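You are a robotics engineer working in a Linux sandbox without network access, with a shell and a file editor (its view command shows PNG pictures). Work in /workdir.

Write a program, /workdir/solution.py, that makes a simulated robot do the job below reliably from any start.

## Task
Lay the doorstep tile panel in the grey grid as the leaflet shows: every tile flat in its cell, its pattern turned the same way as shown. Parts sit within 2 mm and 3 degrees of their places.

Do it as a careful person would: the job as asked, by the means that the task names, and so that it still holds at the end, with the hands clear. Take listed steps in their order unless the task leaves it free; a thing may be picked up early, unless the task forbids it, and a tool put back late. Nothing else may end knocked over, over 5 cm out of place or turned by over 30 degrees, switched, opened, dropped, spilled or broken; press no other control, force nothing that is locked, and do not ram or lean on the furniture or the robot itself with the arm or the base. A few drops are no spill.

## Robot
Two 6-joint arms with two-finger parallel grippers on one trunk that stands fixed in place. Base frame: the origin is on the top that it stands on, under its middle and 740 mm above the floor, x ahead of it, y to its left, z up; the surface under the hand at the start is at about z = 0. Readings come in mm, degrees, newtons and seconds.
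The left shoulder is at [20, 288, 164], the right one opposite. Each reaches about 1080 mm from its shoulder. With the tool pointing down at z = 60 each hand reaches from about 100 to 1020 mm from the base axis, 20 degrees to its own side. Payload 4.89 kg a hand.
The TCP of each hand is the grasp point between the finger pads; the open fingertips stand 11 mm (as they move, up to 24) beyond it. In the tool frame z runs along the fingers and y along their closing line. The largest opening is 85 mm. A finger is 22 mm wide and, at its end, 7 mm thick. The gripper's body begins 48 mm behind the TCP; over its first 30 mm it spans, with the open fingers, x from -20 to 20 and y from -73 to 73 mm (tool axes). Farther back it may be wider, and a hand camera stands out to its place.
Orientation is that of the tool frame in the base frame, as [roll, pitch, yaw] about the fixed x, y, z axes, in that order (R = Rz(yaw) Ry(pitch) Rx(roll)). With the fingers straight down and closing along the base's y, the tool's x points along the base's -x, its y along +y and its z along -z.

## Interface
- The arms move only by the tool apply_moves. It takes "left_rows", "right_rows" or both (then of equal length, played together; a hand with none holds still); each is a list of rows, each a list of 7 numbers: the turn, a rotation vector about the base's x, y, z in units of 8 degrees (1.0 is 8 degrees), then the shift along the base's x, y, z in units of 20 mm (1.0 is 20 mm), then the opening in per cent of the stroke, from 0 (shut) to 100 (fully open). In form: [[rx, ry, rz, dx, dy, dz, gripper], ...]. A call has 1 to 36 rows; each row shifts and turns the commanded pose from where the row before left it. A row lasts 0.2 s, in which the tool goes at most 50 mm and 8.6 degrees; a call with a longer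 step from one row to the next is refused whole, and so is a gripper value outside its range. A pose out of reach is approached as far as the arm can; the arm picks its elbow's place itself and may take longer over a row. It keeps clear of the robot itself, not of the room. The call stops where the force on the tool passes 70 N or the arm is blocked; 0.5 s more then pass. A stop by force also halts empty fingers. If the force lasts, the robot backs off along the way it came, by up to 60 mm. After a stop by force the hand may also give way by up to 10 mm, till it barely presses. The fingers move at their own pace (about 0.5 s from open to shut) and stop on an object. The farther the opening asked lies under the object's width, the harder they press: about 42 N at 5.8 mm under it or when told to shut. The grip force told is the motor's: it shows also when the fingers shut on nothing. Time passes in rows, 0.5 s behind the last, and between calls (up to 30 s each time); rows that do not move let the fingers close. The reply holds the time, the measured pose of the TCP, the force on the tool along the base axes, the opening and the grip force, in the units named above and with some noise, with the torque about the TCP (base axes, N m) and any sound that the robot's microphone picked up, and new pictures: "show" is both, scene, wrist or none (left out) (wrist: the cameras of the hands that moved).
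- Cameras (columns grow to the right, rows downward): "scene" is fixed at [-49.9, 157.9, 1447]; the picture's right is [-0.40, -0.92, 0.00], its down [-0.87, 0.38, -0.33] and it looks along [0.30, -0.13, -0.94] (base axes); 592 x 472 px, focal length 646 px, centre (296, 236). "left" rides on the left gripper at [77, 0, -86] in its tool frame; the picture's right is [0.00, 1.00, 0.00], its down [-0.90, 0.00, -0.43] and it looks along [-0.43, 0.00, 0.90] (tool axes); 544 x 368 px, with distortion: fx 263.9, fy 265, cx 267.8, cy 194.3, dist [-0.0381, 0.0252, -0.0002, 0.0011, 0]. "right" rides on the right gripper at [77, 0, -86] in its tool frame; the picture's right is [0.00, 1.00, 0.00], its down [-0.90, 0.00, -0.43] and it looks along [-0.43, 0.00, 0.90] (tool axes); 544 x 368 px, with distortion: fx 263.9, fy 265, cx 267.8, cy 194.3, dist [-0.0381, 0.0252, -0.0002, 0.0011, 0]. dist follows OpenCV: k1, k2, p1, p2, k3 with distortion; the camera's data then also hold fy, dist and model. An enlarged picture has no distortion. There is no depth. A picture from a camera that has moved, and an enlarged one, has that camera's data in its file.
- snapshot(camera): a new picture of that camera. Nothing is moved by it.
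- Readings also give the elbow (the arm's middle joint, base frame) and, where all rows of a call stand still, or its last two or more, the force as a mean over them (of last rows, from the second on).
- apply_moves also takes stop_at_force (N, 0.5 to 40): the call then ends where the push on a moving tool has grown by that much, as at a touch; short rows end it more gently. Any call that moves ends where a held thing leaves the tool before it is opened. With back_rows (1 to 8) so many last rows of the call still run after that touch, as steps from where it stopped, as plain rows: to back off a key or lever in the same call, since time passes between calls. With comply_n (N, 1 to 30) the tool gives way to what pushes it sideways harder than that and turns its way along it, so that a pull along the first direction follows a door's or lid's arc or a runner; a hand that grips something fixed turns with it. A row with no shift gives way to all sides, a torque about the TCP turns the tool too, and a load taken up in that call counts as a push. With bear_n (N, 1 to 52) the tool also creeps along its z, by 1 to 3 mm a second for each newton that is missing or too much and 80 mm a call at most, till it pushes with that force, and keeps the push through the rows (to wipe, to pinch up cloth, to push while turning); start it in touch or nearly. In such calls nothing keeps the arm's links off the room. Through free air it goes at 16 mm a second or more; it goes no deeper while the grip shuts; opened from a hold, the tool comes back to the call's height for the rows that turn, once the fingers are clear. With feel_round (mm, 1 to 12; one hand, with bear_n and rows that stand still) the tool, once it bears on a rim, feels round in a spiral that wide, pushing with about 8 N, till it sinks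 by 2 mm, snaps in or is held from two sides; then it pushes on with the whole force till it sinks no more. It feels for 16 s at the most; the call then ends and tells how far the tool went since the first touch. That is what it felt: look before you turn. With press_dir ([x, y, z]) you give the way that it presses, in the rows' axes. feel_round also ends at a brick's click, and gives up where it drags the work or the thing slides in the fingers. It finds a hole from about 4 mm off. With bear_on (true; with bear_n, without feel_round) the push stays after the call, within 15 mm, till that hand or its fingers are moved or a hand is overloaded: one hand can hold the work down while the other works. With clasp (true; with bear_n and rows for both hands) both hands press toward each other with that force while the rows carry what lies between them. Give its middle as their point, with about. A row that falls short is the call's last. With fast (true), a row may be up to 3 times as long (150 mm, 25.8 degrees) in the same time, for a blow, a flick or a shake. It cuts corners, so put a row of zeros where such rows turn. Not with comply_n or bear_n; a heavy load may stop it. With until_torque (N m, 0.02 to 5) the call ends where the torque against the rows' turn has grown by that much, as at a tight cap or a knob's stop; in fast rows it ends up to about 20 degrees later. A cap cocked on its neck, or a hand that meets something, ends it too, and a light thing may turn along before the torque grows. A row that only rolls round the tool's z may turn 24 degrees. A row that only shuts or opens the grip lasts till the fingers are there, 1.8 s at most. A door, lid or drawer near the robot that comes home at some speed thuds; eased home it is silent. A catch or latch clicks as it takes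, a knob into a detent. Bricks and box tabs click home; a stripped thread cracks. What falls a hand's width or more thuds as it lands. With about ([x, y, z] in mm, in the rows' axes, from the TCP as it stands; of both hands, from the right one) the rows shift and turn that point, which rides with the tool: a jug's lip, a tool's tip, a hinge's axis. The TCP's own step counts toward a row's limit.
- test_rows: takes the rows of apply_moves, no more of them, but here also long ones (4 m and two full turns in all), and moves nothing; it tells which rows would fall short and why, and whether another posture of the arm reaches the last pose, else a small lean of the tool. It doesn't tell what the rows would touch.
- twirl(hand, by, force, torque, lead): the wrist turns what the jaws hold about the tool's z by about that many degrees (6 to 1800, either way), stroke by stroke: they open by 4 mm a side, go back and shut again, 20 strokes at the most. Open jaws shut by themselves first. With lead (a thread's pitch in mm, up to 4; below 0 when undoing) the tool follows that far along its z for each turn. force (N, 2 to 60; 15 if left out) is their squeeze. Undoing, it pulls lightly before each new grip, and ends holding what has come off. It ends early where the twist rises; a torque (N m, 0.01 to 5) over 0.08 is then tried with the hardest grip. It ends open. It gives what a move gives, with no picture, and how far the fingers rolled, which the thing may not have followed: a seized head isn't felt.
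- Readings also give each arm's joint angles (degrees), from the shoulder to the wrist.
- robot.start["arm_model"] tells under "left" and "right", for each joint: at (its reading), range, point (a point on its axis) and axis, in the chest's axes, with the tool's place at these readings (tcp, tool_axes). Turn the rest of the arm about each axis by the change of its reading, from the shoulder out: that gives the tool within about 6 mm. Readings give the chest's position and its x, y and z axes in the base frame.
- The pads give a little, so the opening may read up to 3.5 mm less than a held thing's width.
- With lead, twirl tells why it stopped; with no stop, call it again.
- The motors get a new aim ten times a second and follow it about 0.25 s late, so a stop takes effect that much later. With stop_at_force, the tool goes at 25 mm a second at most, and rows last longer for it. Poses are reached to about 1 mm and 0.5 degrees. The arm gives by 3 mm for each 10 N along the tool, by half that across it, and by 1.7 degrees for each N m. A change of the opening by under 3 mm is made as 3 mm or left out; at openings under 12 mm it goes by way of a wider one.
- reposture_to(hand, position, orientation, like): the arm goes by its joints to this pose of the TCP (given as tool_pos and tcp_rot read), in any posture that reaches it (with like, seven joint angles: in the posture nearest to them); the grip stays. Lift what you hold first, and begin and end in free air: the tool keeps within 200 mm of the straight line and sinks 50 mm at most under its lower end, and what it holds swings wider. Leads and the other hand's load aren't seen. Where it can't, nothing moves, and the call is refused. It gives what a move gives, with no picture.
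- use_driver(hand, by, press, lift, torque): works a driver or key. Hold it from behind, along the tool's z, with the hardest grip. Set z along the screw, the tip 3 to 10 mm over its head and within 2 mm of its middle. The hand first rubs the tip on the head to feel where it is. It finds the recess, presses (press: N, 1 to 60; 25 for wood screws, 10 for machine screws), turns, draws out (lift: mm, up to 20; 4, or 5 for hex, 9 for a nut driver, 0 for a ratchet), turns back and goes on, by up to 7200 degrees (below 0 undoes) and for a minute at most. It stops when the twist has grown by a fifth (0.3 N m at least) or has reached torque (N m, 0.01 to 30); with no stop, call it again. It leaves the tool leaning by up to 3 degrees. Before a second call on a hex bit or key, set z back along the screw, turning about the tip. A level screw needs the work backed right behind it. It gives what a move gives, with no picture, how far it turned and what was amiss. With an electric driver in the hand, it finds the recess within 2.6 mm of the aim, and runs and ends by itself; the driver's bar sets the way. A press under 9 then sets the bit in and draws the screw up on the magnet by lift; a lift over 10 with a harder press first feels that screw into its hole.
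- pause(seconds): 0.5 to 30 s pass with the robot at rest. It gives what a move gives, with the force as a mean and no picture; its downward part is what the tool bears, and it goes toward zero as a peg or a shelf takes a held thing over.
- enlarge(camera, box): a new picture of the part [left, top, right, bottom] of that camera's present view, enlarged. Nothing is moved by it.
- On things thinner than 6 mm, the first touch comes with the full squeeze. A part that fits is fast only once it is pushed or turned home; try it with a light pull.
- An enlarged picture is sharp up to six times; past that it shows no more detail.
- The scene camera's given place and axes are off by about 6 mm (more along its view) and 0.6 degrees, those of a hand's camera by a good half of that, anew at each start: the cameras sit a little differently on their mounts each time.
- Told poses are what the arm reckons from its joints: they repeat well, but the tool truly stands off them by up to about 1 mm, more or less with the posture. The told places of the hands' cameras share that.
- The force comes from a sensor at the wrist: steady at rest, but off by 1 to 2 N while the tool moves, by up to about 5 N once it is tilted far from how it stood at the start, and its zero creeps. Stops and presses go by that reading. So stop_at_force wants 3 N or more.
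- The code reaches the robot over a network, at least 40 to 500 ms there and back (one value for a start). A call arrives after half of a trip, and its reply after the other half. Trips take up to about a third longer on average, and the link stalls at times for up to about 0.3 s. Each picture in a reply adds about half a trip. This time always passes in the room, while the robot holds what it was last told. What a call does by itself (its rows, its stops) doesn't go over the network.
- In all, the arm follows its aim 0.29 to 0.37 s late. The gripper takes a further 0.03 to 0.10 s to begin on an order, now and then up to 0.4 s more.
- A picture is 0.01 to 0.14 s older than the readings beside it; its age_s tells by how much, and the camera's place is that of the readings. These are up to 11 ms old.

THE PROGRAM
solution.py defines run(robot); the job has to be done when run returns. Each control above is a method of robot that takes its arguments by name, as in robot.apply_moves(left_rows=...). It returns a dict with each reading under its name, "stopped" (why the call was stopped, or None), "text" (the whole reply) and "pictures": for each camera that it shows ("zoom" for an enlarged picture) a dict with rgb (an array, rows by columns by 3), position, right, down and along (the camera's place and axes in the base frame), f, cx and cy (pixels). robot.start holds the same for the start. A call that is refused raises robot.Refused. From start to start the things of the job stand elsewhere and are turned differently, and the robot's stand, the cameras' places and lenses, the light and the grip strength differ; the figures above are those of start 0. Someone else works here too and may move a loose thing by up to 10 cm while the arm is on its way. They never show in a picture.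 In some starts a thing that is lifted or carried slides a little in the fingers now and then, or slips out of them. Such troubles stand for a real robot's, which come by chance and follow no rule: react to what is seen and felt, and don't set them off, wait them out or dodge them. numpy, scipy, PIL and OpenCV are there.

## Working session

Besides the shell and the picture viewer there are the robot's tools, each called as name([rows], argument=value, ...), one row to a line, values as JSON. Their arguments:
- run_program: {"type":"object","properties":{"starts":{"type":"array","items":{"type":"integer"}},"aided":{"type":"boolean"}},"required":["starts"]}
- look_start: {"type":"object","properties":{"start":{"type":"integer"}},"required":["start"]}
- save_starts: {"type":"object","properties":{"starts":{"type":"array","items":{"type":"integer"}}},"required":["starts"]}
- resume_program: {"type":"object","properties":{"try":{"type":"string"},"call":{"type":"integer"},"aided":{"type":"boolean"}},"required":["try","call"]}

Start 0 reads:
time_s: 0.0
left_tool_pos: [544.7, 133.4, 277.2]
left_tcp_rot: [180.0, 0.0, 179.9]
left_force: [0.0, 0.0, 0.0]
left_wrist_torque: [0.0, 0.0, 0.0]
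left_grip_width: 85.2
left_grip_force: 0.0
left_joint angles: [16.8, 8.1, 0.0, 91.5, 99.6, 90.0, 16.8]
left_elbow: [116.0, 395.9, 585.0]
right_tool_pos: [600.2, -309.0, 343.9]
right_tcp_rot: [180.0, 0.0, -180.0]
right_force: [0.0, 0.0, 0.0]
right_wrist_torque: [0.0, 0.0, 0.0]
right_grip_width: 85.2
right_grip_force: 0.0
right_joint angles: [-2.4, 5.9, 0.0, 84.3, 90.1, 90.0, -2.4]
right_elbow: [104.1, -414.9, 587.1]
chest position: [-0.1, -0.0, 164.1]
chest axes: [[1.0, -0.0004, 0.0], [0.0004, 1.0, 0.0], [0.0, 0.0, 1.0]]
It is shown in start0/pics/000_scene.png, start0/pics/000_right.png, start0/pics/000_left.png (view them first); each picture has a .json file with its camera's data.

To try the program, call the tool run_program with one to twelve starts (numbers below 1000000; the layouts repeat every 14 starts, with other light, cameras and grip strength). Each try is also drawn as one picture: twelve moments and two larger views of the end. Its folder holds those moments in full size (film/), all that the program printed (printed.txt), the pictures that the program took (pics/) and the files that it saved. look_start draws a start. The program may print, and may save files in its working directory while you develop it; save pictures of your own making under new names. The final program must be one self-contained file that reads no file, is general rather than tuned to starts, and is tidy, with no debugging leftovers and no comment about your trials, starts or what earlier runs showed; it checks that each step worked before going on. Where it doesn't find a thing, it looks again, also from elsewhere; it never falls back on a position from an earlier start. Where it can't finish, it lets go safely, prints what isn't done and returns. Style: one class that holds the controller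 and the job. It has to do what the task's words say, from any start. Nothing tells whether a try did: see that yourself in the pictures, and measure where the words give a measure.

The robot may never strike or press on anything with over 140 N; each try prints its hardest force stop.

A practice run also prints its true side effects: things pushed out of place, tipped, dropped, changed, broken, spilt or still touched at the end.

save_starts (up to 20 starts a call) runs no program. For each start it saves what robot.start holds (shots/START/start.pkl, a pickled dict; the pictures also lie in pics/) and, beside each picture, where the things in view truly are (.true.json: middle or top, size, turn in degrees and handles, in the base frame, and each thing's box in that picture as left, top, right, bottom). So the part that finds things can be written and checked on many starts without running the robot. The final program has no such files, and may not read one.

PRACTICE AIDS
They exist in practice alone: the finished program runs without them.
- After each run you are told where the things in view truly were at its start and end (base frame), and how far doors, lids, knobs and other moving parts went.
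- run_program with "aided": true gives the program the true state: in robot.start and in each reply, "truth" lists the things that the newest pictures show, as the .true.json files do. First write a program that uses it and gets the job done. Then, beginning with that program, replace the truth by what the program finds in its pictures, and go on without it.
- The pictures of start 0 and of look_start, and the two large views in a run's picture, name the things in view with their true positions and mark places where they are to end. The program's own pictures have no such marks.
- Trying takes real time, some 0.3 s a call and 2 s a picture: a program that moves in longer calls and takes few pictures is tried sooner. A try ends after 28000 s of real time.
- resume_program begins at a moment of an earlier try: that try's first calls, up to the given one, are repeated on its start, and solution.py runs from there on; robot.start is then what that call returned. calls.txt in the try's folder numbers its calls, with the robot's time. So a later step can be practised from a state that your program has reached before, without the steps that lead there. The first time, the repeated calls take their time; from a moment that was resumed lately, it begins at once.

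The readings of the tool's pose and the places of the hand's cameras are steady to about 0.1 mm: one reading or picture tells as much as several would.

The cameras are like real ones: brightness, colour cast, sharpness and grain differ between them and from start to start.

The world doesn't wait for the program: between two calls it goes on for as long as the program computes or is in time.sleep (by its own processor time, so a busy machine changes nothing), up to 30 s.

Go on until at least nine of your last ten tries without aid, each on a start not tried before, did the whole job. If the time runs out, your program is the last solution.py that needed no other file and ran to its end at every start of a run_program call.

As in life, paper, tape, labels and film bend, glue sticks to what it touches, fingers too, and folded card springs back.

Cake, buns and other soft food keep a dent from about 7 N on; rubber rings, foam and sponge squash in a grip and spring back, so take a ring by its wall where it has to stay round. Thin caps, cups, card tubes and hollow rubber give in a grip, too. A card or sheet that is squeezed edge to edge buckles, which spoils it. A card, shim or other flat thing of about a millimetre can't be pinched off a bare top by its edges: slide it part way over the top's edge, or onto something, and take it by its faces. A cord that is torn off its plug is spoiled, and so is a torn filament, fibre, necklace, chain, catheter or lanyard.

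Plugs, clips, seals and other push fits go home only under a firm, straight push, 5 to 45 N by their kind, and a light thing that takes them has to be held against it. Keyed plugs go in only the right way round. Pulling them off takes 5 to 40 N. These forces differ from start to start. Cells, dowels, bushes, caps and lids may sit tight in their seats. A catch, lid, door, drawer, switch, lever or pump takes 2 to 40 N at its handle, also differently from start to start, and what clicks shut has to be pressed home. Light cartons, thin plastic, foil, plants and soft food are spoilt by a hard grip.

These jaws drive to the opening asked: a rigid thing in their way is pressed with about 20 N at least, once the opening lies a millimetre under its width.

```bash
cd /workdir; ls -laR . | head -50; cat start0/pics/*.json; nproc; free -g; python3 --version
```

```text
.:
total 16
drwxr-xr-x  4 agent agent 4096 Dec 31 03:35 .
drwxr-xr-x 22 root  root  4096 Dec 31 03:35 ..
drwxr-xr-x  2 agent agent 4096 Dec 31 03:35 pics
drwxr-xr-x  3 agent agent 4096 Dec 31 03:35 start0

./pics:
total 8
drwxr-xr-x 2 agent agent 4096 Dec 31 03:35 .
drwxr-xr-x 4 agent agent 4096 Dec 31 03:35 ..

./start0:
total 12
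drwxr-xr-x 3 agent agent 4096 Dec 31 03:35 .
drwxr-xr-x 4 agent agent 4096 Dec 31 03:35 ..
drwxr-xr-x 2 agent agent 4096 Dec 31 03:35 pics

./start0/pics:
total 1048
drwxr-xr-x 2 agent agent   4096 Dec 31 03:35 .
drwxr-xr-x 3 agent agent   4096 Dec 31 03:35 ..
-rw-r--r-- 1 agent agent    271 Jan  1  1970 000_left.json
-rw-r--r-- 1 agent agent 338527 Jan  1  1970 000_left.png
-rw-r--r-- 1 agent agent    272 Jan  1  1970 000_right.json
-rw-r--r-- 1 agent agent 299768 Jan  1  1970 000_right.png
-rw-r--r-- 1 agent agent    196 Jan  1  1970 000_scene.json
-rw-r--r-- 1 agent agent 407792 Jan  1  1970 000_scene.png
{"position": [468.0, 133.9, 363.3], "right": [0.0005, 1.0, 0.0007], "down": [0.9033, -0.0008, 0.4292], "along": [0.4292, 0.0004, -0.9033], "f": 263.9, "cx": 267.8, "cy": 194.3, "fy": 265.0, "dist": [-0.0381, 0.0252, -0.0002, 0.0011, 0], "model": "radial", "age_s": 0.048}{"position": [522.8, -308.6, 430.0], "right": [-0.0001, 1.0, 0.001], "down": [0.9035, -0.0004, 0.4287], "along": [0.4287, 0.0009, -0.9035], "f": 263.9, "cx": 267.8, "cy": 194.3, "fy": 265.0, "dist": [-0.0381, 0.0252, -0.0002, 0.0011, 0], "model": "radial", "age_s": 0.025}{"position": [-49.9, 157.9, 1447.0], "right": [-0.4001, -0.9165, 0.0], "down": [-0.8659, 0.378, -0.3277], "along": [0.3004, -0.1311, -0.9448], "f": 645.9, "cx": 296.0, "cy": 236.0, "age_s": 0.024}2
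               total        used        free      shared  buff/cache   available
Mem:               3           0           3           0           0           3
Swap:              0           0           0
Python 3.13.15
```

View /workdir/start0/pics/000_scene.png

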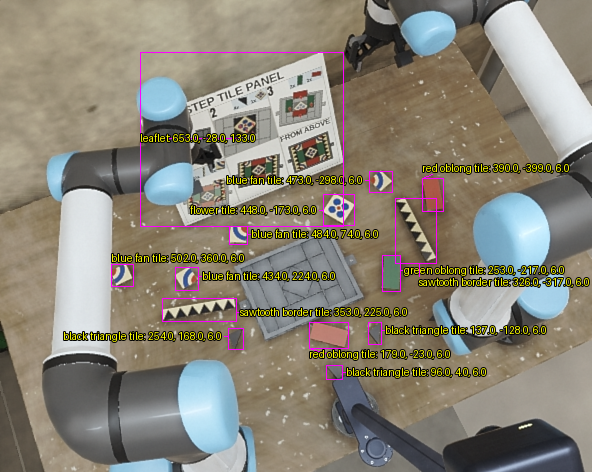

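View /workdir/start0/pics/000_left.png

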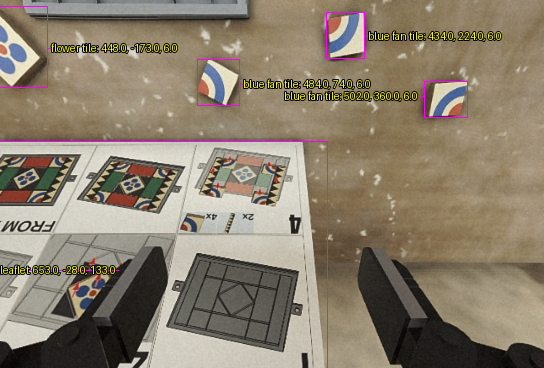

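View /workdir/start0/pics/000_right.png

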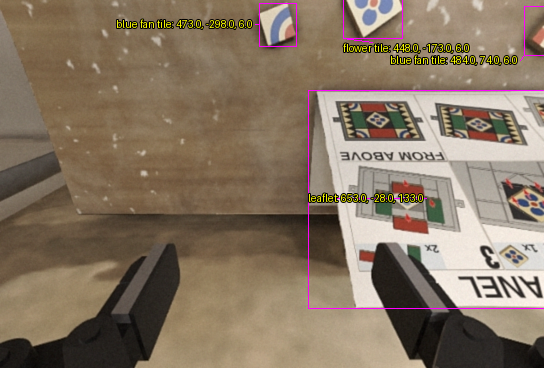

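save_starts(starts=[0,1,2,3,4,5,6,7,8,9,10,11,12,13])

```text
shots/0: start.pkl, pics/000_scene.true.json, pics/000_right.true.json, pics/000_left.true.json
shots/1: start.pkl, pics/000_scene.true.json, pics/000_right.true.json, pics/000_left.true.json
shots/2: start.pkl, pics/000_scene.true.json, pics/000_right.true.json, pics/000_left.true.json
shots/3: start.pkl, pics/000_scene.true.json, pics/000_right.true.json, pics/000_left.true.json
shots/4: start.pkl, pics/000_scene.true.json, pics/000_right.true.json, pics/000_left.true.json
shots/5: start.pkl, pics/000_scene.true.json, pics/000_right.true.json, pics/000_left.true.json
shots/6: start.pkl, pics/000_scene.true.json, pics/000_right.true.json, pics/000_left.true.json
shots/7: start.pkl, pics/000_scene.true.json, pics/000_right.true.json, pics/000_left.true.json
shots/8: start.pkl, pics/000_scene.true.json, pics/000_right.true.json, pics/000_left.true.json
shots/9: start.pkl, pics/000_scene.true.json, pics/000_right.true.json, pics/000_left.true.json
shots/10: start.pkl, pics/000_scene.true.json, pics/000_right.true.json, pics/000_left.true.json
shots/11: start.pkl, pics/000_scene.true.json, pics/000_right.true.json, pics/000_left.true.json
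shots/12: start.pkl, pics/000_scene.true.json, pics/000_right.true.json, pics/000_left.true.json
shots/13: start.pkl, pics/000_scene.true.json, pics/000_right.true.json, pics/000_left.true.json
```

```bash
cd /workdir; ls -R shots/0; cat shots/0/pics/000_scene.true.json; python3 -c "
import pickle
d=pickle.load(open('shots/0/start.pkl','rb'))
for k,v in d.items():
    if k=='pictures':
        for c,p in v.items():
            print(c,{kk:(vv if kk!='rgb' else vv.shape) for kk,vv in p.items()})
    else: print(k,repr(v))
"; python3 -c "import cv2,scipy,numpy,PIL;print(cv2.__version__,scipy.__version__,numpy.__version__,PIL.__version__)"; pip list 2>/dev/null
```

```text
shots/0:
pics
start.pkl

shots/0/pics:
000_left.json
000_left.png
000_left.true.json
000_right.json
000_right.png
000_right.true.json
000_scene.json
000_scene.png
000_scene.true.json
{"time_s": 0.0, "things": [{"name": "flower tile", "centre": [448.0, -173.0, 6.0], "size": [56.0, 56.0, 12.0], "yaw": 124.0, "tilt": 0, "foot_top_z": [0.0, 12.0], "box": [323, 194, 354, 225]}, {"name": "black triangle tile", "centre": [254.0, 168.0, 6.0], "size": [36.0, 36.0, 12.0], "yaw": 3.0, "tilt": 0, "foot_top_z": [0.0, 12.0], "box": [228, 328, 243, 349]}, {"name": "black triangle tile", "centre": [96.0, 4.0, 6.0], "size": [36.0, 36.0, 12.0], "yaw": -117.0, "tilt": 0, "foot_top_z": [0.0, 12.0], "box": [326, 365, 342, 379]}, {"name": "black triangle tile", "centre": [137.0, -128.0, 6.0], "size": [36.0, 36.0, 12.0], "yaw": 13.0, "tilt": 0, "foot_top_z": [0.0, 12.0], "box": [368, 322, 381, 344]}, {"name": "red oblong tile", "centre": [179.0, -23.0, 6.0], "size": [81.0, 39.0, 12.0], "yaw": 51.0, "tilt": 0, "foot_top_z": [0.0, 12.0], "box": [309, 322, 348, 348]}, {"name": "green oblong tile", "centre": [253.0, -217.0, 6.0],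 "size": [81.0, 39.0, 12.0], "yaw": -29.0, "tilt": 0, "foot_top_z": [0.0, 12.0], "box": [382, 255, 400, 291]}, {"name": "red oblong tile", "centre": [390.0, -399.0, 6.0], "size": [81.0, 39.0, 12.0], "yaw": -19.0, "tilt": 0, "foot_top_z": [0.0, 12.0], "box": [422, 178, 443, 211]}, {"name": "blue fan tile", "centre": [484.0, 74.0, 6.0], "size": [39.0, 39.0, 12.0], "yaw": -117.0, "tilt": 0, "foot_top_z": [0.0, 12.0], "box": [229, 226, 247, 244]}, {"name": "blue fan tile", "centre": [502.0, 360.0, 6.0], "size": [39.0, 39.0, 12.0], "yaw": 3.0, "tilt": 0, "foot_top_z": [0.0, 12.0], "box": [111, 264, 133, 286]}, {"name": "blue fan tile", "centre": [473.0, -298.0, 6.0], "size": [39.0, 39.0, 12.0], "yaw": 19.0, "tilt": 0, "foot_top_z": [0.0, 12.0], "box": [369, 171, 392, 192]}, {"name": "blue fan tile", "centre": [434.0, 224.0, 6.0], "size": [39.0, 39.0, 12.0], "yaw": -170.0, "tilt": 0, "foot_top_z": [0.0, 12.0], "box": [175, 267, 198, 290]}, {"name": "sawtooth border tile", "centre": [326.0, -317.0, 6.0], "size": [25.0, 165.0, 12.0], "yaw": -91.0, "tilt": 0, "foot_top_z": [0.0, 12.0], "box": [395, 198, 436, 263]}, {"name": "sawtooth border tile", "centre": [353.0, 225.0, 6.0], "size": [25.0, 165.0, 12.0], "yaw": -14.0, "tilt": 0, "foot_top_z": [0.0, 12.0], "box": [162, 298, 236, 321]}, {"name": "leaflet", "centre": [653.0, -28.0, 133.0], "size": [420.0, 193.0, 265.0], "yaw": -90.0, "tilt": 0, "foot_top_z": [0.0, 265.0], "box": [140, 52, 343, 226]}]}stopped None
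text 'time_s: 0.0\nleft_tool_pos: [544.7, 133.4, 277.2]\nleft_tcp_rot: [180.0, 0.0, 179.9]\nleft_force: [0.0, 0.0, 0.0]\nleft_wrist_torque: [0.0, 0.0, 0.0]\nleft_grip_width: 85.2\nleft_grip_force: 0.0\nleft_joint angles: [16.8, 8.1, 0.0, 91.5, 99.6, 90.0, 16.8]\nleft_elbow: [116.0, 395.9, 585.0]\nright_tool_pos: [600.2, -309.0, 343.9]\nright_tcp_rot: [180.0, 0.0, -180.0]\nright_force: [0.0, 0.0, 0.0]\nright_wrist_torque: [0.0, 0.0, 0.0]\nright_grip_width: 85.2\nright_grip_force: 0.0\nright_joint angles: [-2.4, 5.9, 0.0, 84.3, 90.1, 90.0, -2.4]\nright_elbow: [104.1, -414.9, 587.1]\nchest position: [-0.1, -0.0, 164.1]\nchest axes: [[1.0, -0.0004, 0.0], [0.0004, 1.0, 0.0], [0.0, 0.0, 1.0]]'
time_s 0.0
left_tool_pos [544.7, 133.4, 277.2]
left_tcp_rot [180.0, 0.0, 179.9]
left_force [0.0, 0.0, 0.0]
left_wrist_torque [0.0, 0.0, 0.0]
left_grip_width 85.2
left_grip_force 0.0
left_joint angles [16.8, 8.1, 0.0, 91.5, 99.6, 90.0, 16.8]
left_elbow [116.0, 395.9, 585.0]
right_tool_pos [600.2, -309.0, 343.9]
right_tcp_rot [180.0, 0.0, -180.0]
right_force [0.0, 0.0, 0.0]
right_wrist_torque [0.0, 0.0, 0.0]
right_grip_width 85.2
right_grip_force 0.0
right_joint angles [-2.4, 5.9, 0.0, 84.3, 90.1, 90.0, -2.4]
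right_elbow [104.1, -414.9, 587.1]
chest position [-0.1, -0.0, 164.1]
chest axes [[1.0, -0.0004, 0.0], [0.0004, 1.0, 0.0], [0.0, 0.0, 1.0]]
scene {'position': array([ -49.9,  157.9, 1447. ]), 'right': array([-0.4001, -0.9165,  0.    ]), 'down': array([-0.8659,  0.378 , -0.3277]), 'along': array([ 0.3004, -0.1311, -0.9448]), 'f': 645.9, 'cx': 296.0, 'cy': 236.0, 'age_s': 0.024, 'rgb': (472, 592, 3)}
right {'position': array([ 522.8, -308.6,  430. ]), 'right': array([-1.e-04,  1.e+00,  1.e-03]), 'down': array([ 9.035e-01, -4.000e-04,  4.287e-01]), 'along': array([ 4.287e-01,  9.000e-04, -9.035e-01]), 'f': 263.9, 'cx': 267.8, 'cy': 194.3, 'fy': 265.0, 'dist': array([-0.0381,  0.0252, -0.0002,  0.0011,  0.    ]), 'model': 'radial', 'age_s': 0.025, 'rgb': (368, 544, 3)}
left {'position': array([468. , 133.9, 363.3]), 'right': array([5.e-04, 1.e+00, 7.e-04]), 'down': array([ 9.033e-01, -8.000e-04,  4.292e-01]), 'along': array([ 4.292e-01,  4.000e-04, -9.033e-01]), 'f': 263.9, 'cx': 267.8, 'cy': 194.3, 'fy': 265.0, 'dist': array([-0.0381,  0.0252, -0.0002,  0.0011,  0.    ]), 'model': 'radial', 'age_s': 0.048, 'rgb': (368, 544, 3)}
arm_model {'left': {'at': [16.8, 8.14, 0.0, 91.47, 99.62, 89.98, 16.76], 'range': [[-170.0, 170.0], [-95.0, 112.0], [0.0, 0.0], [2.0, 164.0], [-66.0, 273.0], [-170.0, 170.0], [-175.0, 175.0]], 'point': [[60.0, 420.0, 0.0], [20.1, 287.9, 0.0], [20.1, 287.9, 0.0], [115.6, 395.9, 420.7], [485.6, 284.2, 355.3], [448.9, 162.6, 355.3], [544.6, 133.6, 255.3]], 'axis': [[0.0, 0.0, -1.0], [0.2891, 0.9573, 0.0], [0.0, 0.0, 0.0], [0.2891, 0.9573, 0.0], [-0.2891, -0.9573, 0.0], [0.9573, -0.2891, 0.0002], [-0.0001, 0.0004, 1.0]], 'slides': [False, False, False, False, False, False, False], 'tcp': [544.7, 133.6, 113.3], 'tool_axes': [[-1.0, 0.0008, -0.0001], [0.0008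, 1.0, -0.0004], [0.0001, -0.0004, -1.0]]}, 'right': {'at': [-2.42, 5.86, 0.0, 84.26, 90.08, 90.02, -2.41], 'range': [[-170.0, 170.0], [-95.0, 112.0], [0.0, 0.0], [2.0, 164.0], [-66.0, 273.0], [-170.0, 170.0], [-175.0, 175.0]], 'point': [[60.0, -420.0, 0.0], [65.8, -282.1, 0.0], [65.8, -282.1, 0.0], [103.7, -414.8, 422.8], [495.3, -431.4, 422.0], [500.7, -304.5, 422.0], [600.5, -308.7, 321.9]], 'axis': [[0.0, 0.0, 1.0], [0.0421, 0.9991, 0.0], [0.0, 0.0, 0.0], [0.0421, 0.9991, 0.0], [-0.0421, -0.9991, 0.0], [-0.9991, 0.0421, 0.0006], [-0.0007, -0.0003, -1.0]], 'slides': [False, False, False, False, False, False, False], 'tcp': [600.4, -308.8, 179.9], 'tool_axes': [[-1.0, 0.0001, 0.0007], [0.0001, 1.0, -0.0003], [-0.0007, -0.0003, -1.0]]}}
4.12.0 1.16.1 2.3.5 12.3.0
```

```bash
cd /workdir; python3 -c "
import pickle,cv2,numpy as np
ims=[]
for s in range(14):
    d=pickle.load(open(f'shots/{s}/start.pkl','rb'))
    ims.append(d['pictures']['scene']['rgb'])
    print(s,d['left_tool_pos'],d['left_tcp_rot'],d['right_tool_pos'],d['right_tcp_rot'],d['chest position'],d['pictures']['scene']['position'],d['pictures']['scene']['along'],d['pictures']['scene']['f'],ims[-1].shape,d['pictures']['left']['f'],d['pictures']['left']['rgb'].shape)
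for k in range(4):
    g=[cv2.resize(i,None,fx=1.6,fy=1.6,interpolation=cv2.INTER_CUBIC) for i in ims[4*k:4*k+4]]
    while len(g)<4:g.append(g[0]*0)
    cv2.imwrite(f'/tmp/m{k}.png',np.vstack([np.hstack(g[:2]),np.hstack(g[2:])])[...,::-1])
"
python3 -c "
import json
for s in range(14):
    print('---',s)
    seen=[]
    for c in ['scene','left','right']:
        for t in json.load(open(f'/workdir/shots/{s}/pics/000_{c}.true.json'))['things']:
            k=(t['name'],tuple(t['centre']))
            if k in seen: continue
            seen.append(k); print(t['name'],t['centre'],t['size'],t['yaw'],t['tilt'],[k for k in t if k not in ('name','centre','size','yaw','tilt','foot_top_z','box')])
"
```

```text
0 [544.7, 133.4, 277.2] [180.0, 0.0, 179.9] [600.2, -309.0, 343.9] [180.0, 0.0, -180.0] [-0.1, -0.0, 164.1] [ -49.9  157.9 1447. ] [ 0.3004 -0.1311 -0.9448] 645.9 (472, 592, 3) 263.9 (368, 544, 3)
1 [547.4, 122.9, 243.8] [180.0, 0.0, -180.0] [628.6, -471.6, 319.5] [180.0, 0.0, 179.9] [-0.0, 0.0, 164.0] [ -202.2 -1135.4   870.4] [ 0.3952  0.7098 -0.5831] 648.4 (472, 592, 3) 263.9 (368, 544, 3)
2 [386.7, -40.6, 325.9] [-179.9, 0.1, -180.0] [379.6, -457.9, 244.5] [180.0, 0.0, 179.9] [-0.2, -0.0, 163.8] [ -95.6   85.2 1067.2] [ 0.399  -0.1464 -0.9052] 606.6 (472, 592, 3) 263.9 (368, 544, 3)
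3 [520.4, 209.5, 310.3] [180.0, 0.0, -180.0] [609.4, -283.1, 283.7] [180.0, -0.1, 179.9] [0.1, 0.4, 164.0] [-499.5 1201.  1102.3] [ 0.446  -0.679  -0.5832] 648.4 (472, 592, 3) 263.9 (368, 544, 3)
4 [560.7, 19.0, 344.4] [180.0, 0.0, -180.0] [352.5, -734.4, 278.7] [179.9, 0.1, -180.0] [0.2, 0.1, 164.1] [-166.  -231.7 1521.4] [ 0.3017  0.1426 -0.9427] 648.4 (472, 592, 3) 263.9 (368, 544, 3)
5 [579.0, 194.6, 247.5] [-180.0, 0.0, 179.9] [640.0, -296.3, 241.9] [-180.0, 0.0, -180.0] [-0.0, 0.0, 163.9] [  48.9 -742.7  725.4] [ 0.2336  0.6998 -0.6751] 425.4 (472, 592, 3) 263.9 (368, 544, 3)
6 [470.3, -65.3, 279.2] [179.9, -0.1, -179.9] [393.1, -479.4, 260.7] [-180.0, 0.0, 180.0] [0.1, 0.1, 164.1] [ 20.  698.2 693.3] [ 0.1669 -0.7165 -0.6773] 592.9 (472, 592, 3) 263.9 (368, 544, 3)
7 [584.2, 242.6, 316.8] [-180.0, 0.0, 179.9] [519.4, -211.7, 329.3] [-180.0, 0.0, 180.0] [-0.1, -0.0, 164.2] [  95.9 -735.9  652.1] [ 0.2824  0.7285 -0.6241] 482.1 (472, 592, 3) 263.9 (368, 544, 3)
8 [661.5, 438.4, 318.2] [180.0, 0.0, -180.0] [550.6, -108.0, 271.1] [179.9, 0.1, 179.9] [-0.1, 0.0, 164.0] [ 118.8 -885.3  440.5] [ 0.2294  0.8929 -0.3874] 588.3 (472, 592, 3) 263.9 (368, 544, 3)
9 [547.3, 120.6, 324.1] [-179.9, -0.1, 180.0] [593.9, -426.3, 291.6] [179.9, 0.1, 180.0] [-0.0, 0.2, 164.0] [-637.8 -796.4 1026.7] [ 0.6218  0.4594 -0.6343] 648.4 (472, 592, 3) 263.9 (368, 544, 3)
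10 [638.5, 105.4, 245.6] [-180.0, -0.1, -180.0] [623.6, -354.3, 291.7] [-180.0, 0.0, -180.0] [0.2, -0.0, 164.0] [  73.5  -68.2 1126.9] [ 0.1417 -0.0231 -0.9896] 373.8 (472, 592, 3) 263.9 (368, 544, 3)
11 [596.1, 235.6, 253.8] [180.0, 0.0, -180.0] [638.4, -362.6, 247.1] [-179.8, 0.2, 180.0] [0.2, -0.1, 164.0] [ -54.    86.7 1132.7] [ 0.3011 -0.0501 -0.9523] 452.0 (472, 592, 3) 263.9 (368, 544, 3)
12 [588.1, 227.2, 303.3] [180.0, 0.0, -180.0] [546.7, -313.5, 282.0] [180.0, 0.0, 180.0] [-0.1, 0.0, 164.0] [  53.6  -18.9 1099.1] [ 0.2205 -0.0084 -0.9754] 409.8 (472, 592, 3) 263.9 (368, 544, 3)
13 [497.9, 330.8, 268.7] [-179.9, 0.0, 179.9] [636.0, -112.7, 240.2] [180.0, 0.0, -180.0] [-0.1, 0.2, 164.0] [  -3.6  122.7 1158.3] [ 0.3116 -0.016  -0.9501] 581.6 (472, 592, 3) 263.9 (368, 544, 3)
--- 0
flower tile [448.0, -173.0, 6.0] [56.0, 56.0, 12.0] 124.0 0 []
black triangle tile [254.0, 168.0, 6.0] [36.0, 36.0, 12.0] 3.0 0 []
black triangle tile [96.0, 4.0, 6.0] [36.0, 36.0, 12.0] -117.0 0 []
black triangle tile [137.0, -128.0, 6.0] [36.0, 36.0, 12.0] 13.0 0 []
red oblong tile [179.0, -23.0, 6.0] [81.0, 39.0, 12.0] 51.0 0 []
green oblong tile [253.0, -217.0, 6.0] [81.0, 39.0, 12.0] -29.0 0 []
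red oblong tile [390.0, -399.0, 6.0] [81.0, 39.0, 12.0] -19.0 0 []
blue fan tile [484.0, 74.0, 6.0] [39.0, 39.0, 12.0] -117.0 0 []
blue fan tile [502.0, 360.0, 6.0] [39.0, 39.0, 12.0] 3.0 0 []
blue fan tile [473.0, -298.0, 6.0] [39.0, 39.0, 12.0] 19.0 0 []
blue fan tile [434.0, 224.0, 6.0] [39.0, 39.0, 12.0] -170.0 0 []
sawtooth border tile [326.0, -317.0, 6.0] [25.0, 165.0, 12.0] -91.0 0 []
sawtooth border tile [353.0, 225.0, 6.0] [25.0, 165.0, 12.0] -14.0 0 []
leaflet [653.0, -28.0, 133.0] [420.0, 193.0, 265.0] -90.0 0 []
--- 1
flower tile [420.0, -199.0, 6.0] [56.0, 56.0, 12.0] 119.0 0 []
black triangle tile [136.0, 67.0, 6.0] [36.0, 36.0, 12.0] 36.0 0 []
black triangle tile [496.0, -285.0, 6.0] [36.0, 36.0, 12.0] -179.0 0 []
red oblong tile [219.0, 366.0, 6.0] [81.0, 39.0, 12.0] 121.0 0 []
green oblong tile [294.0, -216.0, 6.0] [81.0, 39.0, 12.0] -91.0 0 []
red oblong tile [365.0, -477.0, 6.0] [81.0, 39.0, 12.0] 92.0 0 []
blue fan tile [469.0, 78.0, 6.0] [39.0, 39.0, 12.0] -59.0 0 []
blue fan tile [482.0, 249.0, 6.0] [39.0, 39.0, 12.0] 131.0 0 []
blue fan tile [484.0, -17.0, 6.0] [39.0, 39.0, 12.0] 11.0 0 []
sawtooth border tile [292.0, -355.0, 6.0] [25.0, 165.0, 12.0] -89.0 0 []
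sawtooth border tile [137.0, 202.0, 6.0] [25.0, 165.0, 12.0] -137.0 0 []
leaflet [628.0, -69.0, 133.0] [420.0, 193.0, 265.0] -90.0 0 []
--- 2
flower tile [201.0, -390.0, 6.0] [56.0, 56.0, 12.0] -58.0 0 []
black triangle tile [153.0, -41.0, 6.0] [36.0, 36.0, 12.0] -76.0 0 []
black triangle tile [167.0, 56.0, 6.0] [36.0, 36.0, 12.0] -127.0 0 []
black triangle tile [422.0, -274.0, 6.0] [36.0, 36.0, 12.0] 174.0 0 []
black triangle tile [236.0, -293.0, 6.0] [36.0, 36.0, 12.0] -94.0 0 []
red oblong tile [326.0, 78.0, 6.0] [81.0, 39.0, 12.0] 14.0 0 []
green oblong tile [93.0, -142.0, 6.0] [81.0, 39.0, 12.0] 26.0 0 []
red oblong tile [509.0, -446.0, 6.0] [81.0, 39.0, 12.0] -171.0 0 []
green oblong tile [255.0, 354.0, 6.0] [81.0, 39.0, 12.0] -158.0 0 []
blue fan tile [467.0, -87.0, 6.0] [39.0, 39.0, 12.0] 64.0 0 []
blue fan tile [581.0, 185.0, 6.0] [39.0, 39.0, 12.0] 165.0 0 []
blue fan tile [31.0, -231.0, 6.0] [39.0, 39.0, 12.0] -58.0 0 []
blue fan tile [480.0, -165.0, 6.0] [39.0, 39.0, 12.0] 52.0 0 []
sawtooth border tile [329.0, -500.0, 6.0] [25.0, 165.0, 12.0] 84.0 0 []
sawtooth border tile [243.0, 186.0, 6.0] [25.0, 165.0, 12.0] -121.0 0 []
leaflet [636.0, -84.0, 133.0] [420.0, 193.0, 265.0] -90.0 0 []
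--- 3
flower tile [405.0, -247.0, 6.0] [56.0, 56.0, 12.0] 55.0 0 []
black triangle tile [8.0, 240.0, 6.0] [36.0, 36.0, 12.0] -54.0 0 []
black triangle tile [187.0, -173.0, 6.0] [36.0, 36.0, 12.0] -156.0 0 []
black triangle tile [21.0, -169.0, 6.0] [36.0, 36.0, 12.0] -46.0 0 []
red oblong tile [-15.0, 122.0, 6.0] [81.0, 39.0, 12.0] -63.0 0 []
green oblong tile [194.0, 436.0, 6.0] [81.0, 39.0, 12.0] 76.0 0 []
blue fan tile [408.0, -24.0, 6.0] [39.0, 39.0, 12.0] -79.0 0 []
blue fan tile [415.0, 135.0, 6.0] [39.0, 39.0, 12.0] 138.0 0 []
blue fan tile [200.0, -349.0, 6.0] [39.0, 39.0, 12.0] -36.0 0 []
blue fan tile [461.0, 384.0, 6.0] [39.0, 39.0, 12.0] 57.0 0 []
sawtooth border tile [142.0, -282.0, 6.0] [25.0, 165.0, 12.0] 83.0 0 []
sawtooth border tile [369.0, 341.0, 6.0] [25.0, 165.0, 12.0] -2.0 0 []
leaflet [570.0, 28.0, 133.0] [420.0, 193.0, 265.0] -91.0 0 []
--- 4
black triangle tile [249.0, 52.0, 6.0] [36.0, 36.0, 12.0] 63.0 0 []
black triangle tile [109.0, 61.0, 6.0] [36.0, 36.0, 12.0] -9.0 0 []
black triangle tile [320.0, -505.0, 6.0] [36.0, 36.0, 12.0] 50.0 0 []
black triangle tile [463.0, -191.0, 6.0] [36.0, 36.0, 12.0] -57.0 0 []
red oblong tile [453.0, 115.0, 6.0] [81.0, 39.0, 12.0] 103.0 0 []
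green oblong tile [163.0, -53.0, 6.0] [81.0, 39.0, 12.0] 121.0 0 []
red oblong tile [139.0, -199.0, 6.0] [81.0, 39.0, 12.0] -82.0 0 []
green oblong tile [295.0, 137.0, 6.0] [81.0, 39.0, 12.0] -13.0 0 []
blue fan tile [226.0, 336.0, 6.0] [39.0, 39.0, 12.0] 124.0 0 []
blue fan tile [373.0, 244.0, 6.0] [39.0, 39.0, 12.0] -21.0 0 []
blue fan tile [472.0, -504.0, 6.0] [39.0, 39.0, 12.0] -36.0 0 []
blue fan tile [470.0, 11.0, 6.0] [39.0, 39.0, 12.0] -32.0 0 []
sawtooth border tile [234.0, -569.0, 6.0] [25.0, 165.0, 12.0] -86.0 0 []
sawtooth border tile [172.0, 224.0, 6.0] [25.0, 165.0, 12.0] -111.0 0 []
leaflet [626.0, -42.0, 133.0] [420.0, 193.0, 265.0] -95.0 0 []
--- 5
flower tile [328.0, -203.0, 6.0] [56.0, 56.0, 12.0] -3.0 0 []
black triangle tile [324.0, 248.0, 6.0] [36.0, 36.0, 12.0] -132.0 0 []
black triangle tile [457.0, 288.0, 6.0] [36.0, 36.0, 12.0] 40.0 0 []
black triangle tile [238.0, -245.0, 6.0] [36.0, 36.0, 12.0] 71.0 0 []
black triangle tile [315.0, -109.0, 6.0] [36.0, 36.0, 12.0] -146.0 0 []
green oblong tile [464.0, -56.0, 6.0] [81.0, 39.0, 12.0] 39.0 0 []
green oblong tile [479.0, 54.0, 6.0] [81.0, 39.0, 12.0] -31.0 0 []
blue fan tile [71.0, 187.0, 6.0] [39.0, 39.0, 12.0] 80.0 0 []
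blue fan tile [390.0, 294.0, 6.0] [39.0, 39.0, 12.0] 83.0 0 []
blue fan tile [405.0, -165.0, 6.0] [39.0, 39.0, 12.0] -146.0 0 []
blue fan tile [395.0, 218.0, 6.0] [39.0, 39.0, 12.0] 161.0 0 []
sawtooth border tile [333.0, -355.0, 6.0] [25.0, 165.0, 12.0] 94.0 0 []
sawtooth border tile [288.0, 362.0, 6.0] [25.0, 165.0, 12.0] 78.0 0 []
leaflet [643.0, 23.0, 133.0] [420.0, 193.0, 265.0] -89.0 0 []
--- 6
flower tile [232.0, -285.0, 6.0] [56.0, 56.0, 12.0] 13.0 0 []
black triangle tile [503.0, -10.0, 6.0] [36.0, 36.0, 12.0] 129.0 0 []
black triangle tile [355.0, 56.0, 6.0] [36.0, 36.0, 12.0] -68.0 0 []
black triangle tile [159.0, -219.0, 6.0] [36.0, 36.0, 12.0] 10.0 0 []
black triangle tile [407.0, -384.0, 6.0] [36.0, 36.0, 12.0] -47.0 0 []
red oblong tile [346.0, 323.0, 6.0] [81.0, 39.0, 12.0] -111.0 0 []
green oblong tile [314.0, -474.0, 6.0] [81.0, 39.0, 12.0] -12.0 0 []
red oblong tile [512.0, -405.0, 6.0] [81.0, 39.0, 12.0] -136.0 0 []
green oblong tile [114.0, -108.0, 6.0] [81.0, 39.0, 12.0] -158.0 0 []
blue fan tile [128.0, 229.0, 6.0] [39.0, 39.0, 12.0] 96.0 0 []
blue fan tile [484.0, 155.0, 6.0] [39.0, 39.0, 12.0] 93.0 0 []
blue fan tile [475.0, -151.0, 6.0] [39.0, 39.0, 12.0] 122.0 0 []
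sawtooth border tile [356.0, 179.0, 6.0] [25.0, 165.0, 12.0] 167.0 0 []
leaflet [648.0, -116.0, 133.0] [420.0, 193.0, 265.0] -88.0 0 []
--- 7
flower tile [307.0, -96.0, 6.0] [56.0, 56.0, 12.0] 35.0 0 []
black triangle tile [155.0, 251.0, 6.0] [36.0, 36.0, 12.0] 138.0 0 []
black triangle tile [132.0, 517.0, 6.0] [36.0, 36.0, 12.0] -175.0 0 []
black triangle tile [420.0, -321.0, 6.0] [36.0, 36.0, 12.0] -60.0 0 []
black triangle tile [140.0, 71.0, 6.0] [36.0, 36.0, 12.0] -87.0 0 []
red oblong tile [465.0, 190.0, 6.0] [81.0, 39.0, 12.0] 79.0 0 []
green oblong tile [540.0, -170.0, 6.0] [81.0, 39.0, 12.0] -2.0 0 []
red oblong tile [127.0, -26.0, 6.0] [81.0, 39.0, 12.0] 28.0 0 []
green oblong tile [288.0, 301.0, 6.0] [81.0, 39.0, 12.0] 66.0 0 []
blue fan tile [489.0, 102.0, 6.0] [39.0, 39.0, 12.0] 172.0 0 []
blue fan tile [246.0, 390.0, 6.0] [39.0, 39.0, 12.0] -63.0 0 []
blue fan tile [475.0, 14.0, 6.0] [39.0, 39.0, 12.0] 41.0 0 []
blue fan tile [502.0, 339.0, 6.0] [39.0, 39.0, 12.0] -94.0 0 []
sawtooth border tile [232.0, -303.0, 6.0] [25.0, 165.0, 12.0] -175.0 0 []
sawtooth border tile [408.0, 324.0, 6.0] [25.0, 165.0, 12.0] 147.0 0 []
leaflet [636.0, 87.0, 133.0] [420.0, 193.0, 265.0] -89.0 0 []
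--- 8
flower tile [444.0, -179.0, 6.0] [56.0, 56.0, 12.0] 149.0 0 []
black triangle tile [167.0, 228.0, 6.0] [36.0, 36.0, 12.0] 88.0 0 []
black triangle tile [71.0, 296.0, 6.0] [36.0, 36.0, 12.0] 22.0 0 []
black triangle tile [468.0, 88.0, 6.0] [36.0, 36.0, 12.0] 92.0 0 []
black triangle tile [193.0, 4.0, 6.0] [36.0, 36.0, 12.0] 90.0 0 []
red oblong tile [117.0, 93.0, 6.0] [81.0, 39.0, 12.0] 158.0 0 []
green oblong tile [233.0, -145.0, 6.0] [81.0, 39.0, 12.0] -150.0 0 []
red oblong tile [273.0, -263.0, 6.0] [81.0, 39.0, 12.0] 41.0 0 []
green oblong tile [330.0, 257.0, 6.0] [81.0, 39.0, 12.0] 115.0 0 []
blue fan tile [474.0, 466.0, 6.0] [39.0, 39.0, 12.0] -69.0 0 []
blue fan tile [172.0, 173.0, 6.0] [39.0, 39.0, 12.0] -4.0 0 []
blue fan tile [466.0, -71.0, 6.0] [39.0, 39.0, 12.0] 12.0 0 []
blue fan tile [444.0, 258.0, 6.0] [39.0, 39.0, 12.0] -20.0 0 []
sawtooth border tile [354.0, -394.0, 6.0] [25.0, 165.0, 12.0] 92.0 0 []
sawtooth border tile [255.0, 304.0, 6.0] [25.0, 165.0, 12.0] 1.0 0 []
leaflet [637.0, 55.0, 133.0] [420.0, 193.0, 265.0] -85.0 0 []
--- 9
flower tile [414.0, -208.0, 6.0] [56.0, 56.0, 12.0] -43.0 0 []
black triangle tile [206.0, 225.0, 6.0] [36.0, 36.0, 12.0] -165.0 0 []
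black triangle tile [117.0, 51.0, 6.0] [36.0, 36.0, 12.0] 125.0 0 []
black triangle tile [139.0, -87.0, 6.0] [36.0, 36.0, 12.0] 73.0 0 []
red oblong tile [65.0, 294.0, 6.0] [81.0, 39.0, 12.0] -60.0 0 []
green oblong tile [-6.0, -245.0, 6.0] [81.0, 39.0, 12.0] -86.0 0 []
green oblong tile [348.0, 338.0, 6.0] [81.0, 39.0, 12.0] 180.0 0 []
blue fan tile [396.0, 200.0, 6.0] [39.0, 39.0, 12.0] -118.0 0 []
blue fan tile [552.0, 292.0, 6.0] [39.0, 39.0, 12.0] 12.0 0 []
blue fan tile [65.0, -299.0, 6.0] [39.0, 39.0, 12.0] -27.0 0 []
blue fan tile [426.0, 19.0, 6.0] [39.0, 39.0, 12.0] -80.0 0 []
sawtooth border tile [383.0, -383.0, 6.0] [25.0, 165.0, 12.0] -13.0 0 []
sawtooth border tile [315.0, 487.0, 6.0] [25.0, 165.0, 12.0] 13.0 0 []
leaflet [588.0, 13.0, 133.0] [420.0, 193.0, 265.0] -91.0 0 []
--- 10
flower tile [84.0, -182.0, 6.0] [56.0, 56.0, 12.0] -128.0 0 []
black triangle tile [230.0, -179.0, 6.0] [36.0, 36.0, 12.0] 10.0 0 []
black triangle tile [244.0, 201.0, 6.0] [36.0, 36.0, 12.0] 56.0 0 []
black triangle tile [320.0, -404.0, 6.0] [36.0, 36.0, 12.0] -9.0 0 []
black triangle tile [368.0, -205.0, 6.0] [36.0, 36.0, 12.0] -23.0 0 []
green oblong tile [105.0, -76.0, 6.0] [81.0, 39.0, 12.0] -47.0 0 []
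red oblong tile [425.0, -288.0, 6.0] [81.0, 39.0, 12.0] -53.0 0 []
green oblong tile [428.0, 209.0, 6.0] [81.0, 39.0, 12.0] -141.0 0 []
blue fan tile [477.0, -17.0, 6.0] [39.0, 39.0, 12.0] -138.0 0 []
blue fan tile [451.0, 325.0, 6.0] [39.0, 39.0, 12.0] 3.0 0 []
blue fan tile [542.0, -253.0, 6.0] [39.0, 39.0, 12.0] -16.0 0 []
blue fan tile [328.0, 326.0, 6.0] [39.0, 39.0, 12.0] -108.0 0 []
sawtooth border tile [409.0, -470.0, 6.0] [25.0, 165.0, 12.0] 82.0 0 []
sawtooth border tile [191.0, 320.0, 6.0] [25.0, 165.0, 12.0] 102.0 0 []
leaflet [640.0, 36.0, 133.0] [420.0, 193.0, 265.0] -92.0 0 []
--- 11
flower tile [465.0, -97.0, 6.0] [56.0, 56.0, 12.0] -177.0 0 []
black triangle tile [136.0, -19.0, 6.0] [36.0, 36.0, 12.0] -110.0 0 []
black triangle tile [481.0, 267.0, 6.0] [36.0, 36.0, 12.0] 11.0 0 []
black triangle tile [283.0, -266.0, 6.0] [36.0, 36.0, 12.0] -31.0 0 []
black triangle tile [480.0, 79.0, 6.0] [36.0, 36.0, 12.0] 145.0 0 []
red oblong tile [524.0, 420.0, 6.0] [81.0, 39.0, 12.0] -14.0 0 []
green oblong tile [262.0, -191.0, 6.0] [81.0, 39.0, 12.0] -23.0 0 []
red oblong tile [155.0, -227.0, 6.0] [81.0, 39.0, 12.0] -95.0 0 []
green oblong tile [247.0, 224.0, 6.0] [81.0, 39.0, 12.0] 174.0 0 []
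blue fan tile [116.0, 73.0, 6.0] [39.0, 39.0, 12.0] -98.0 0 []
blue fan tile [117.0, 211.0, 6.0] [39.0, 39.0, 12.0] -94.0 0 []
blue fan tile [300.0, -384.0, 6.0] [39.0, 39.0, 12.0] -16.0 0 []
blue fan tile [392.0, 217.0, 6.0] [39.0, 39.0, 12.0] -142.0 0 []
sawtooth border tile [461.0, -321.0, 6.0] [25.0, 165.0, 12.0] -70.0 0 []
leaflet [645.0, -12.0, 133.0] [420.0, 193.0, 265.0] -91.0 0 []
--- 12
flower tile [438.0, 45.0, 6.0] [56.0, 56.0, 12.0] -93.0 0 []
black triangle tile [258.0, 286.0, 6.0] [36.0, 36.0, 12.0] 57.0 0 []
black triangle tile [251.0, 209.0, 6.0] [36.0, 36.0, 12.0] 57.0 0 []
black triangle tile [128.0, -52.0, 6.0] [36.0, 36.0, 12.0] 137.0 0 []
black triangle tile [424.0, -194.0, 6.0] [36.0, 36.0, 12.0] -177.0 0 []
red oblong tile [-13.0, 147.0, 6.0] [81.0, 39.0, 12.0] 134.0 0 []
green oblong tile [432.0, -283.0, 6.0] [81.0, 39.0, 12.0] -102.0 0 []
red oblong tile [186.0, -380.0, 6.0] [81.0, 39.0, 12.0] -37.0 0 []
green oblong tile [110.0, 138.0, 6.0] [81.0, 39.0, 12.0] -92.0 0 []
blue fan tile [423.0, 157.0, 6.0] [39.0, 39.0, 12.0] -50.0 0 []
blue fan tile [386.0, 392.0, 6.0] [39.0, 39.0, 12.0] -31.0 0 []
blue fan tile [408.0, -124.0, 6.0] [39.0, 39.0, 12.0] -40.0 0 []
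blue fan tile [98.0, 47.0, 6.0] [39.0, 39.0, 12.0] 147.0 0 []
sawtooth border tile [270.0, -238.0, 6.0] [25.0, 165.0, 12.0] -36.0 0 []
sawtooth border tile [266.0, 413.0, 6.0] [25.0, 165.0, 12.0] -140.0 0 []
leaflet [593.0, 51.0, 133.0] [420.0, 193.0, 265.0] -87.0 0 []
--- 13
flower tile [479.0, -54.0, 6.0] [56.0, 56.0, 12.0] 160.0 0 []
black triangle tile [45.0, 144.0, 6.0] [36.0, 36.0, 12.0] -160.0 0 []
black triangle tile [221.0, 242.0, 6.0] [36.0, 36.0, 12.0] 149.0 0 []
black triangle tile [303.0, -150.0, 6.0] [36.0, 36.0, 12.0] -160.0 0 []
black triangle tile [114.0, 12.0, 6.0] [36.0, 36.0, 12.0] -30.0 0 []
red oblong tile [291.0, 312.0, 6.0] [81.0, 39.0, 12.0] -6.0 0 []
green oblong tile [577.0, -269.0, 6.0] [81.0, 39.0, 12.0] 80.0 0 []
red oblong tile [318.0, -285.0, 6.0] [81.0, 39.0, 12.0] -179.0 0 []
green oblong tile [128.0, 100.0, 6.0] [81.0, 39.0, 12.0] -134.0 0 []
blue fan tile [253.0, 563.0, 6.0] [39.0, 39.0, 12.0] -74.0 0 []
blue fan tile [546.0, 395.0, 6.0] [39.0, 39.0, 12.0] -115.0 0 []
blue fan tile [111.0, -124.0, 6.0] [39.0, 39.0, 12.0] 164.0 0 []
blue fan tile [338.0, 488.0, 6.0] [39.0, 39.0, 12.0] -148.0 0 []
sawtooth border tile [198.0, -356.0, 6.0] [25.0, 165.0, 12.0] 160.0 0 []
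sawtooth border tile [256.0, 410.0, 6.0] [25.0, 165.0, 12.0] -107.0 0 []
leaflet [634.0, 55.0, 133.0] [420.0, 193.0, 265.0] -90.0 0 []
```

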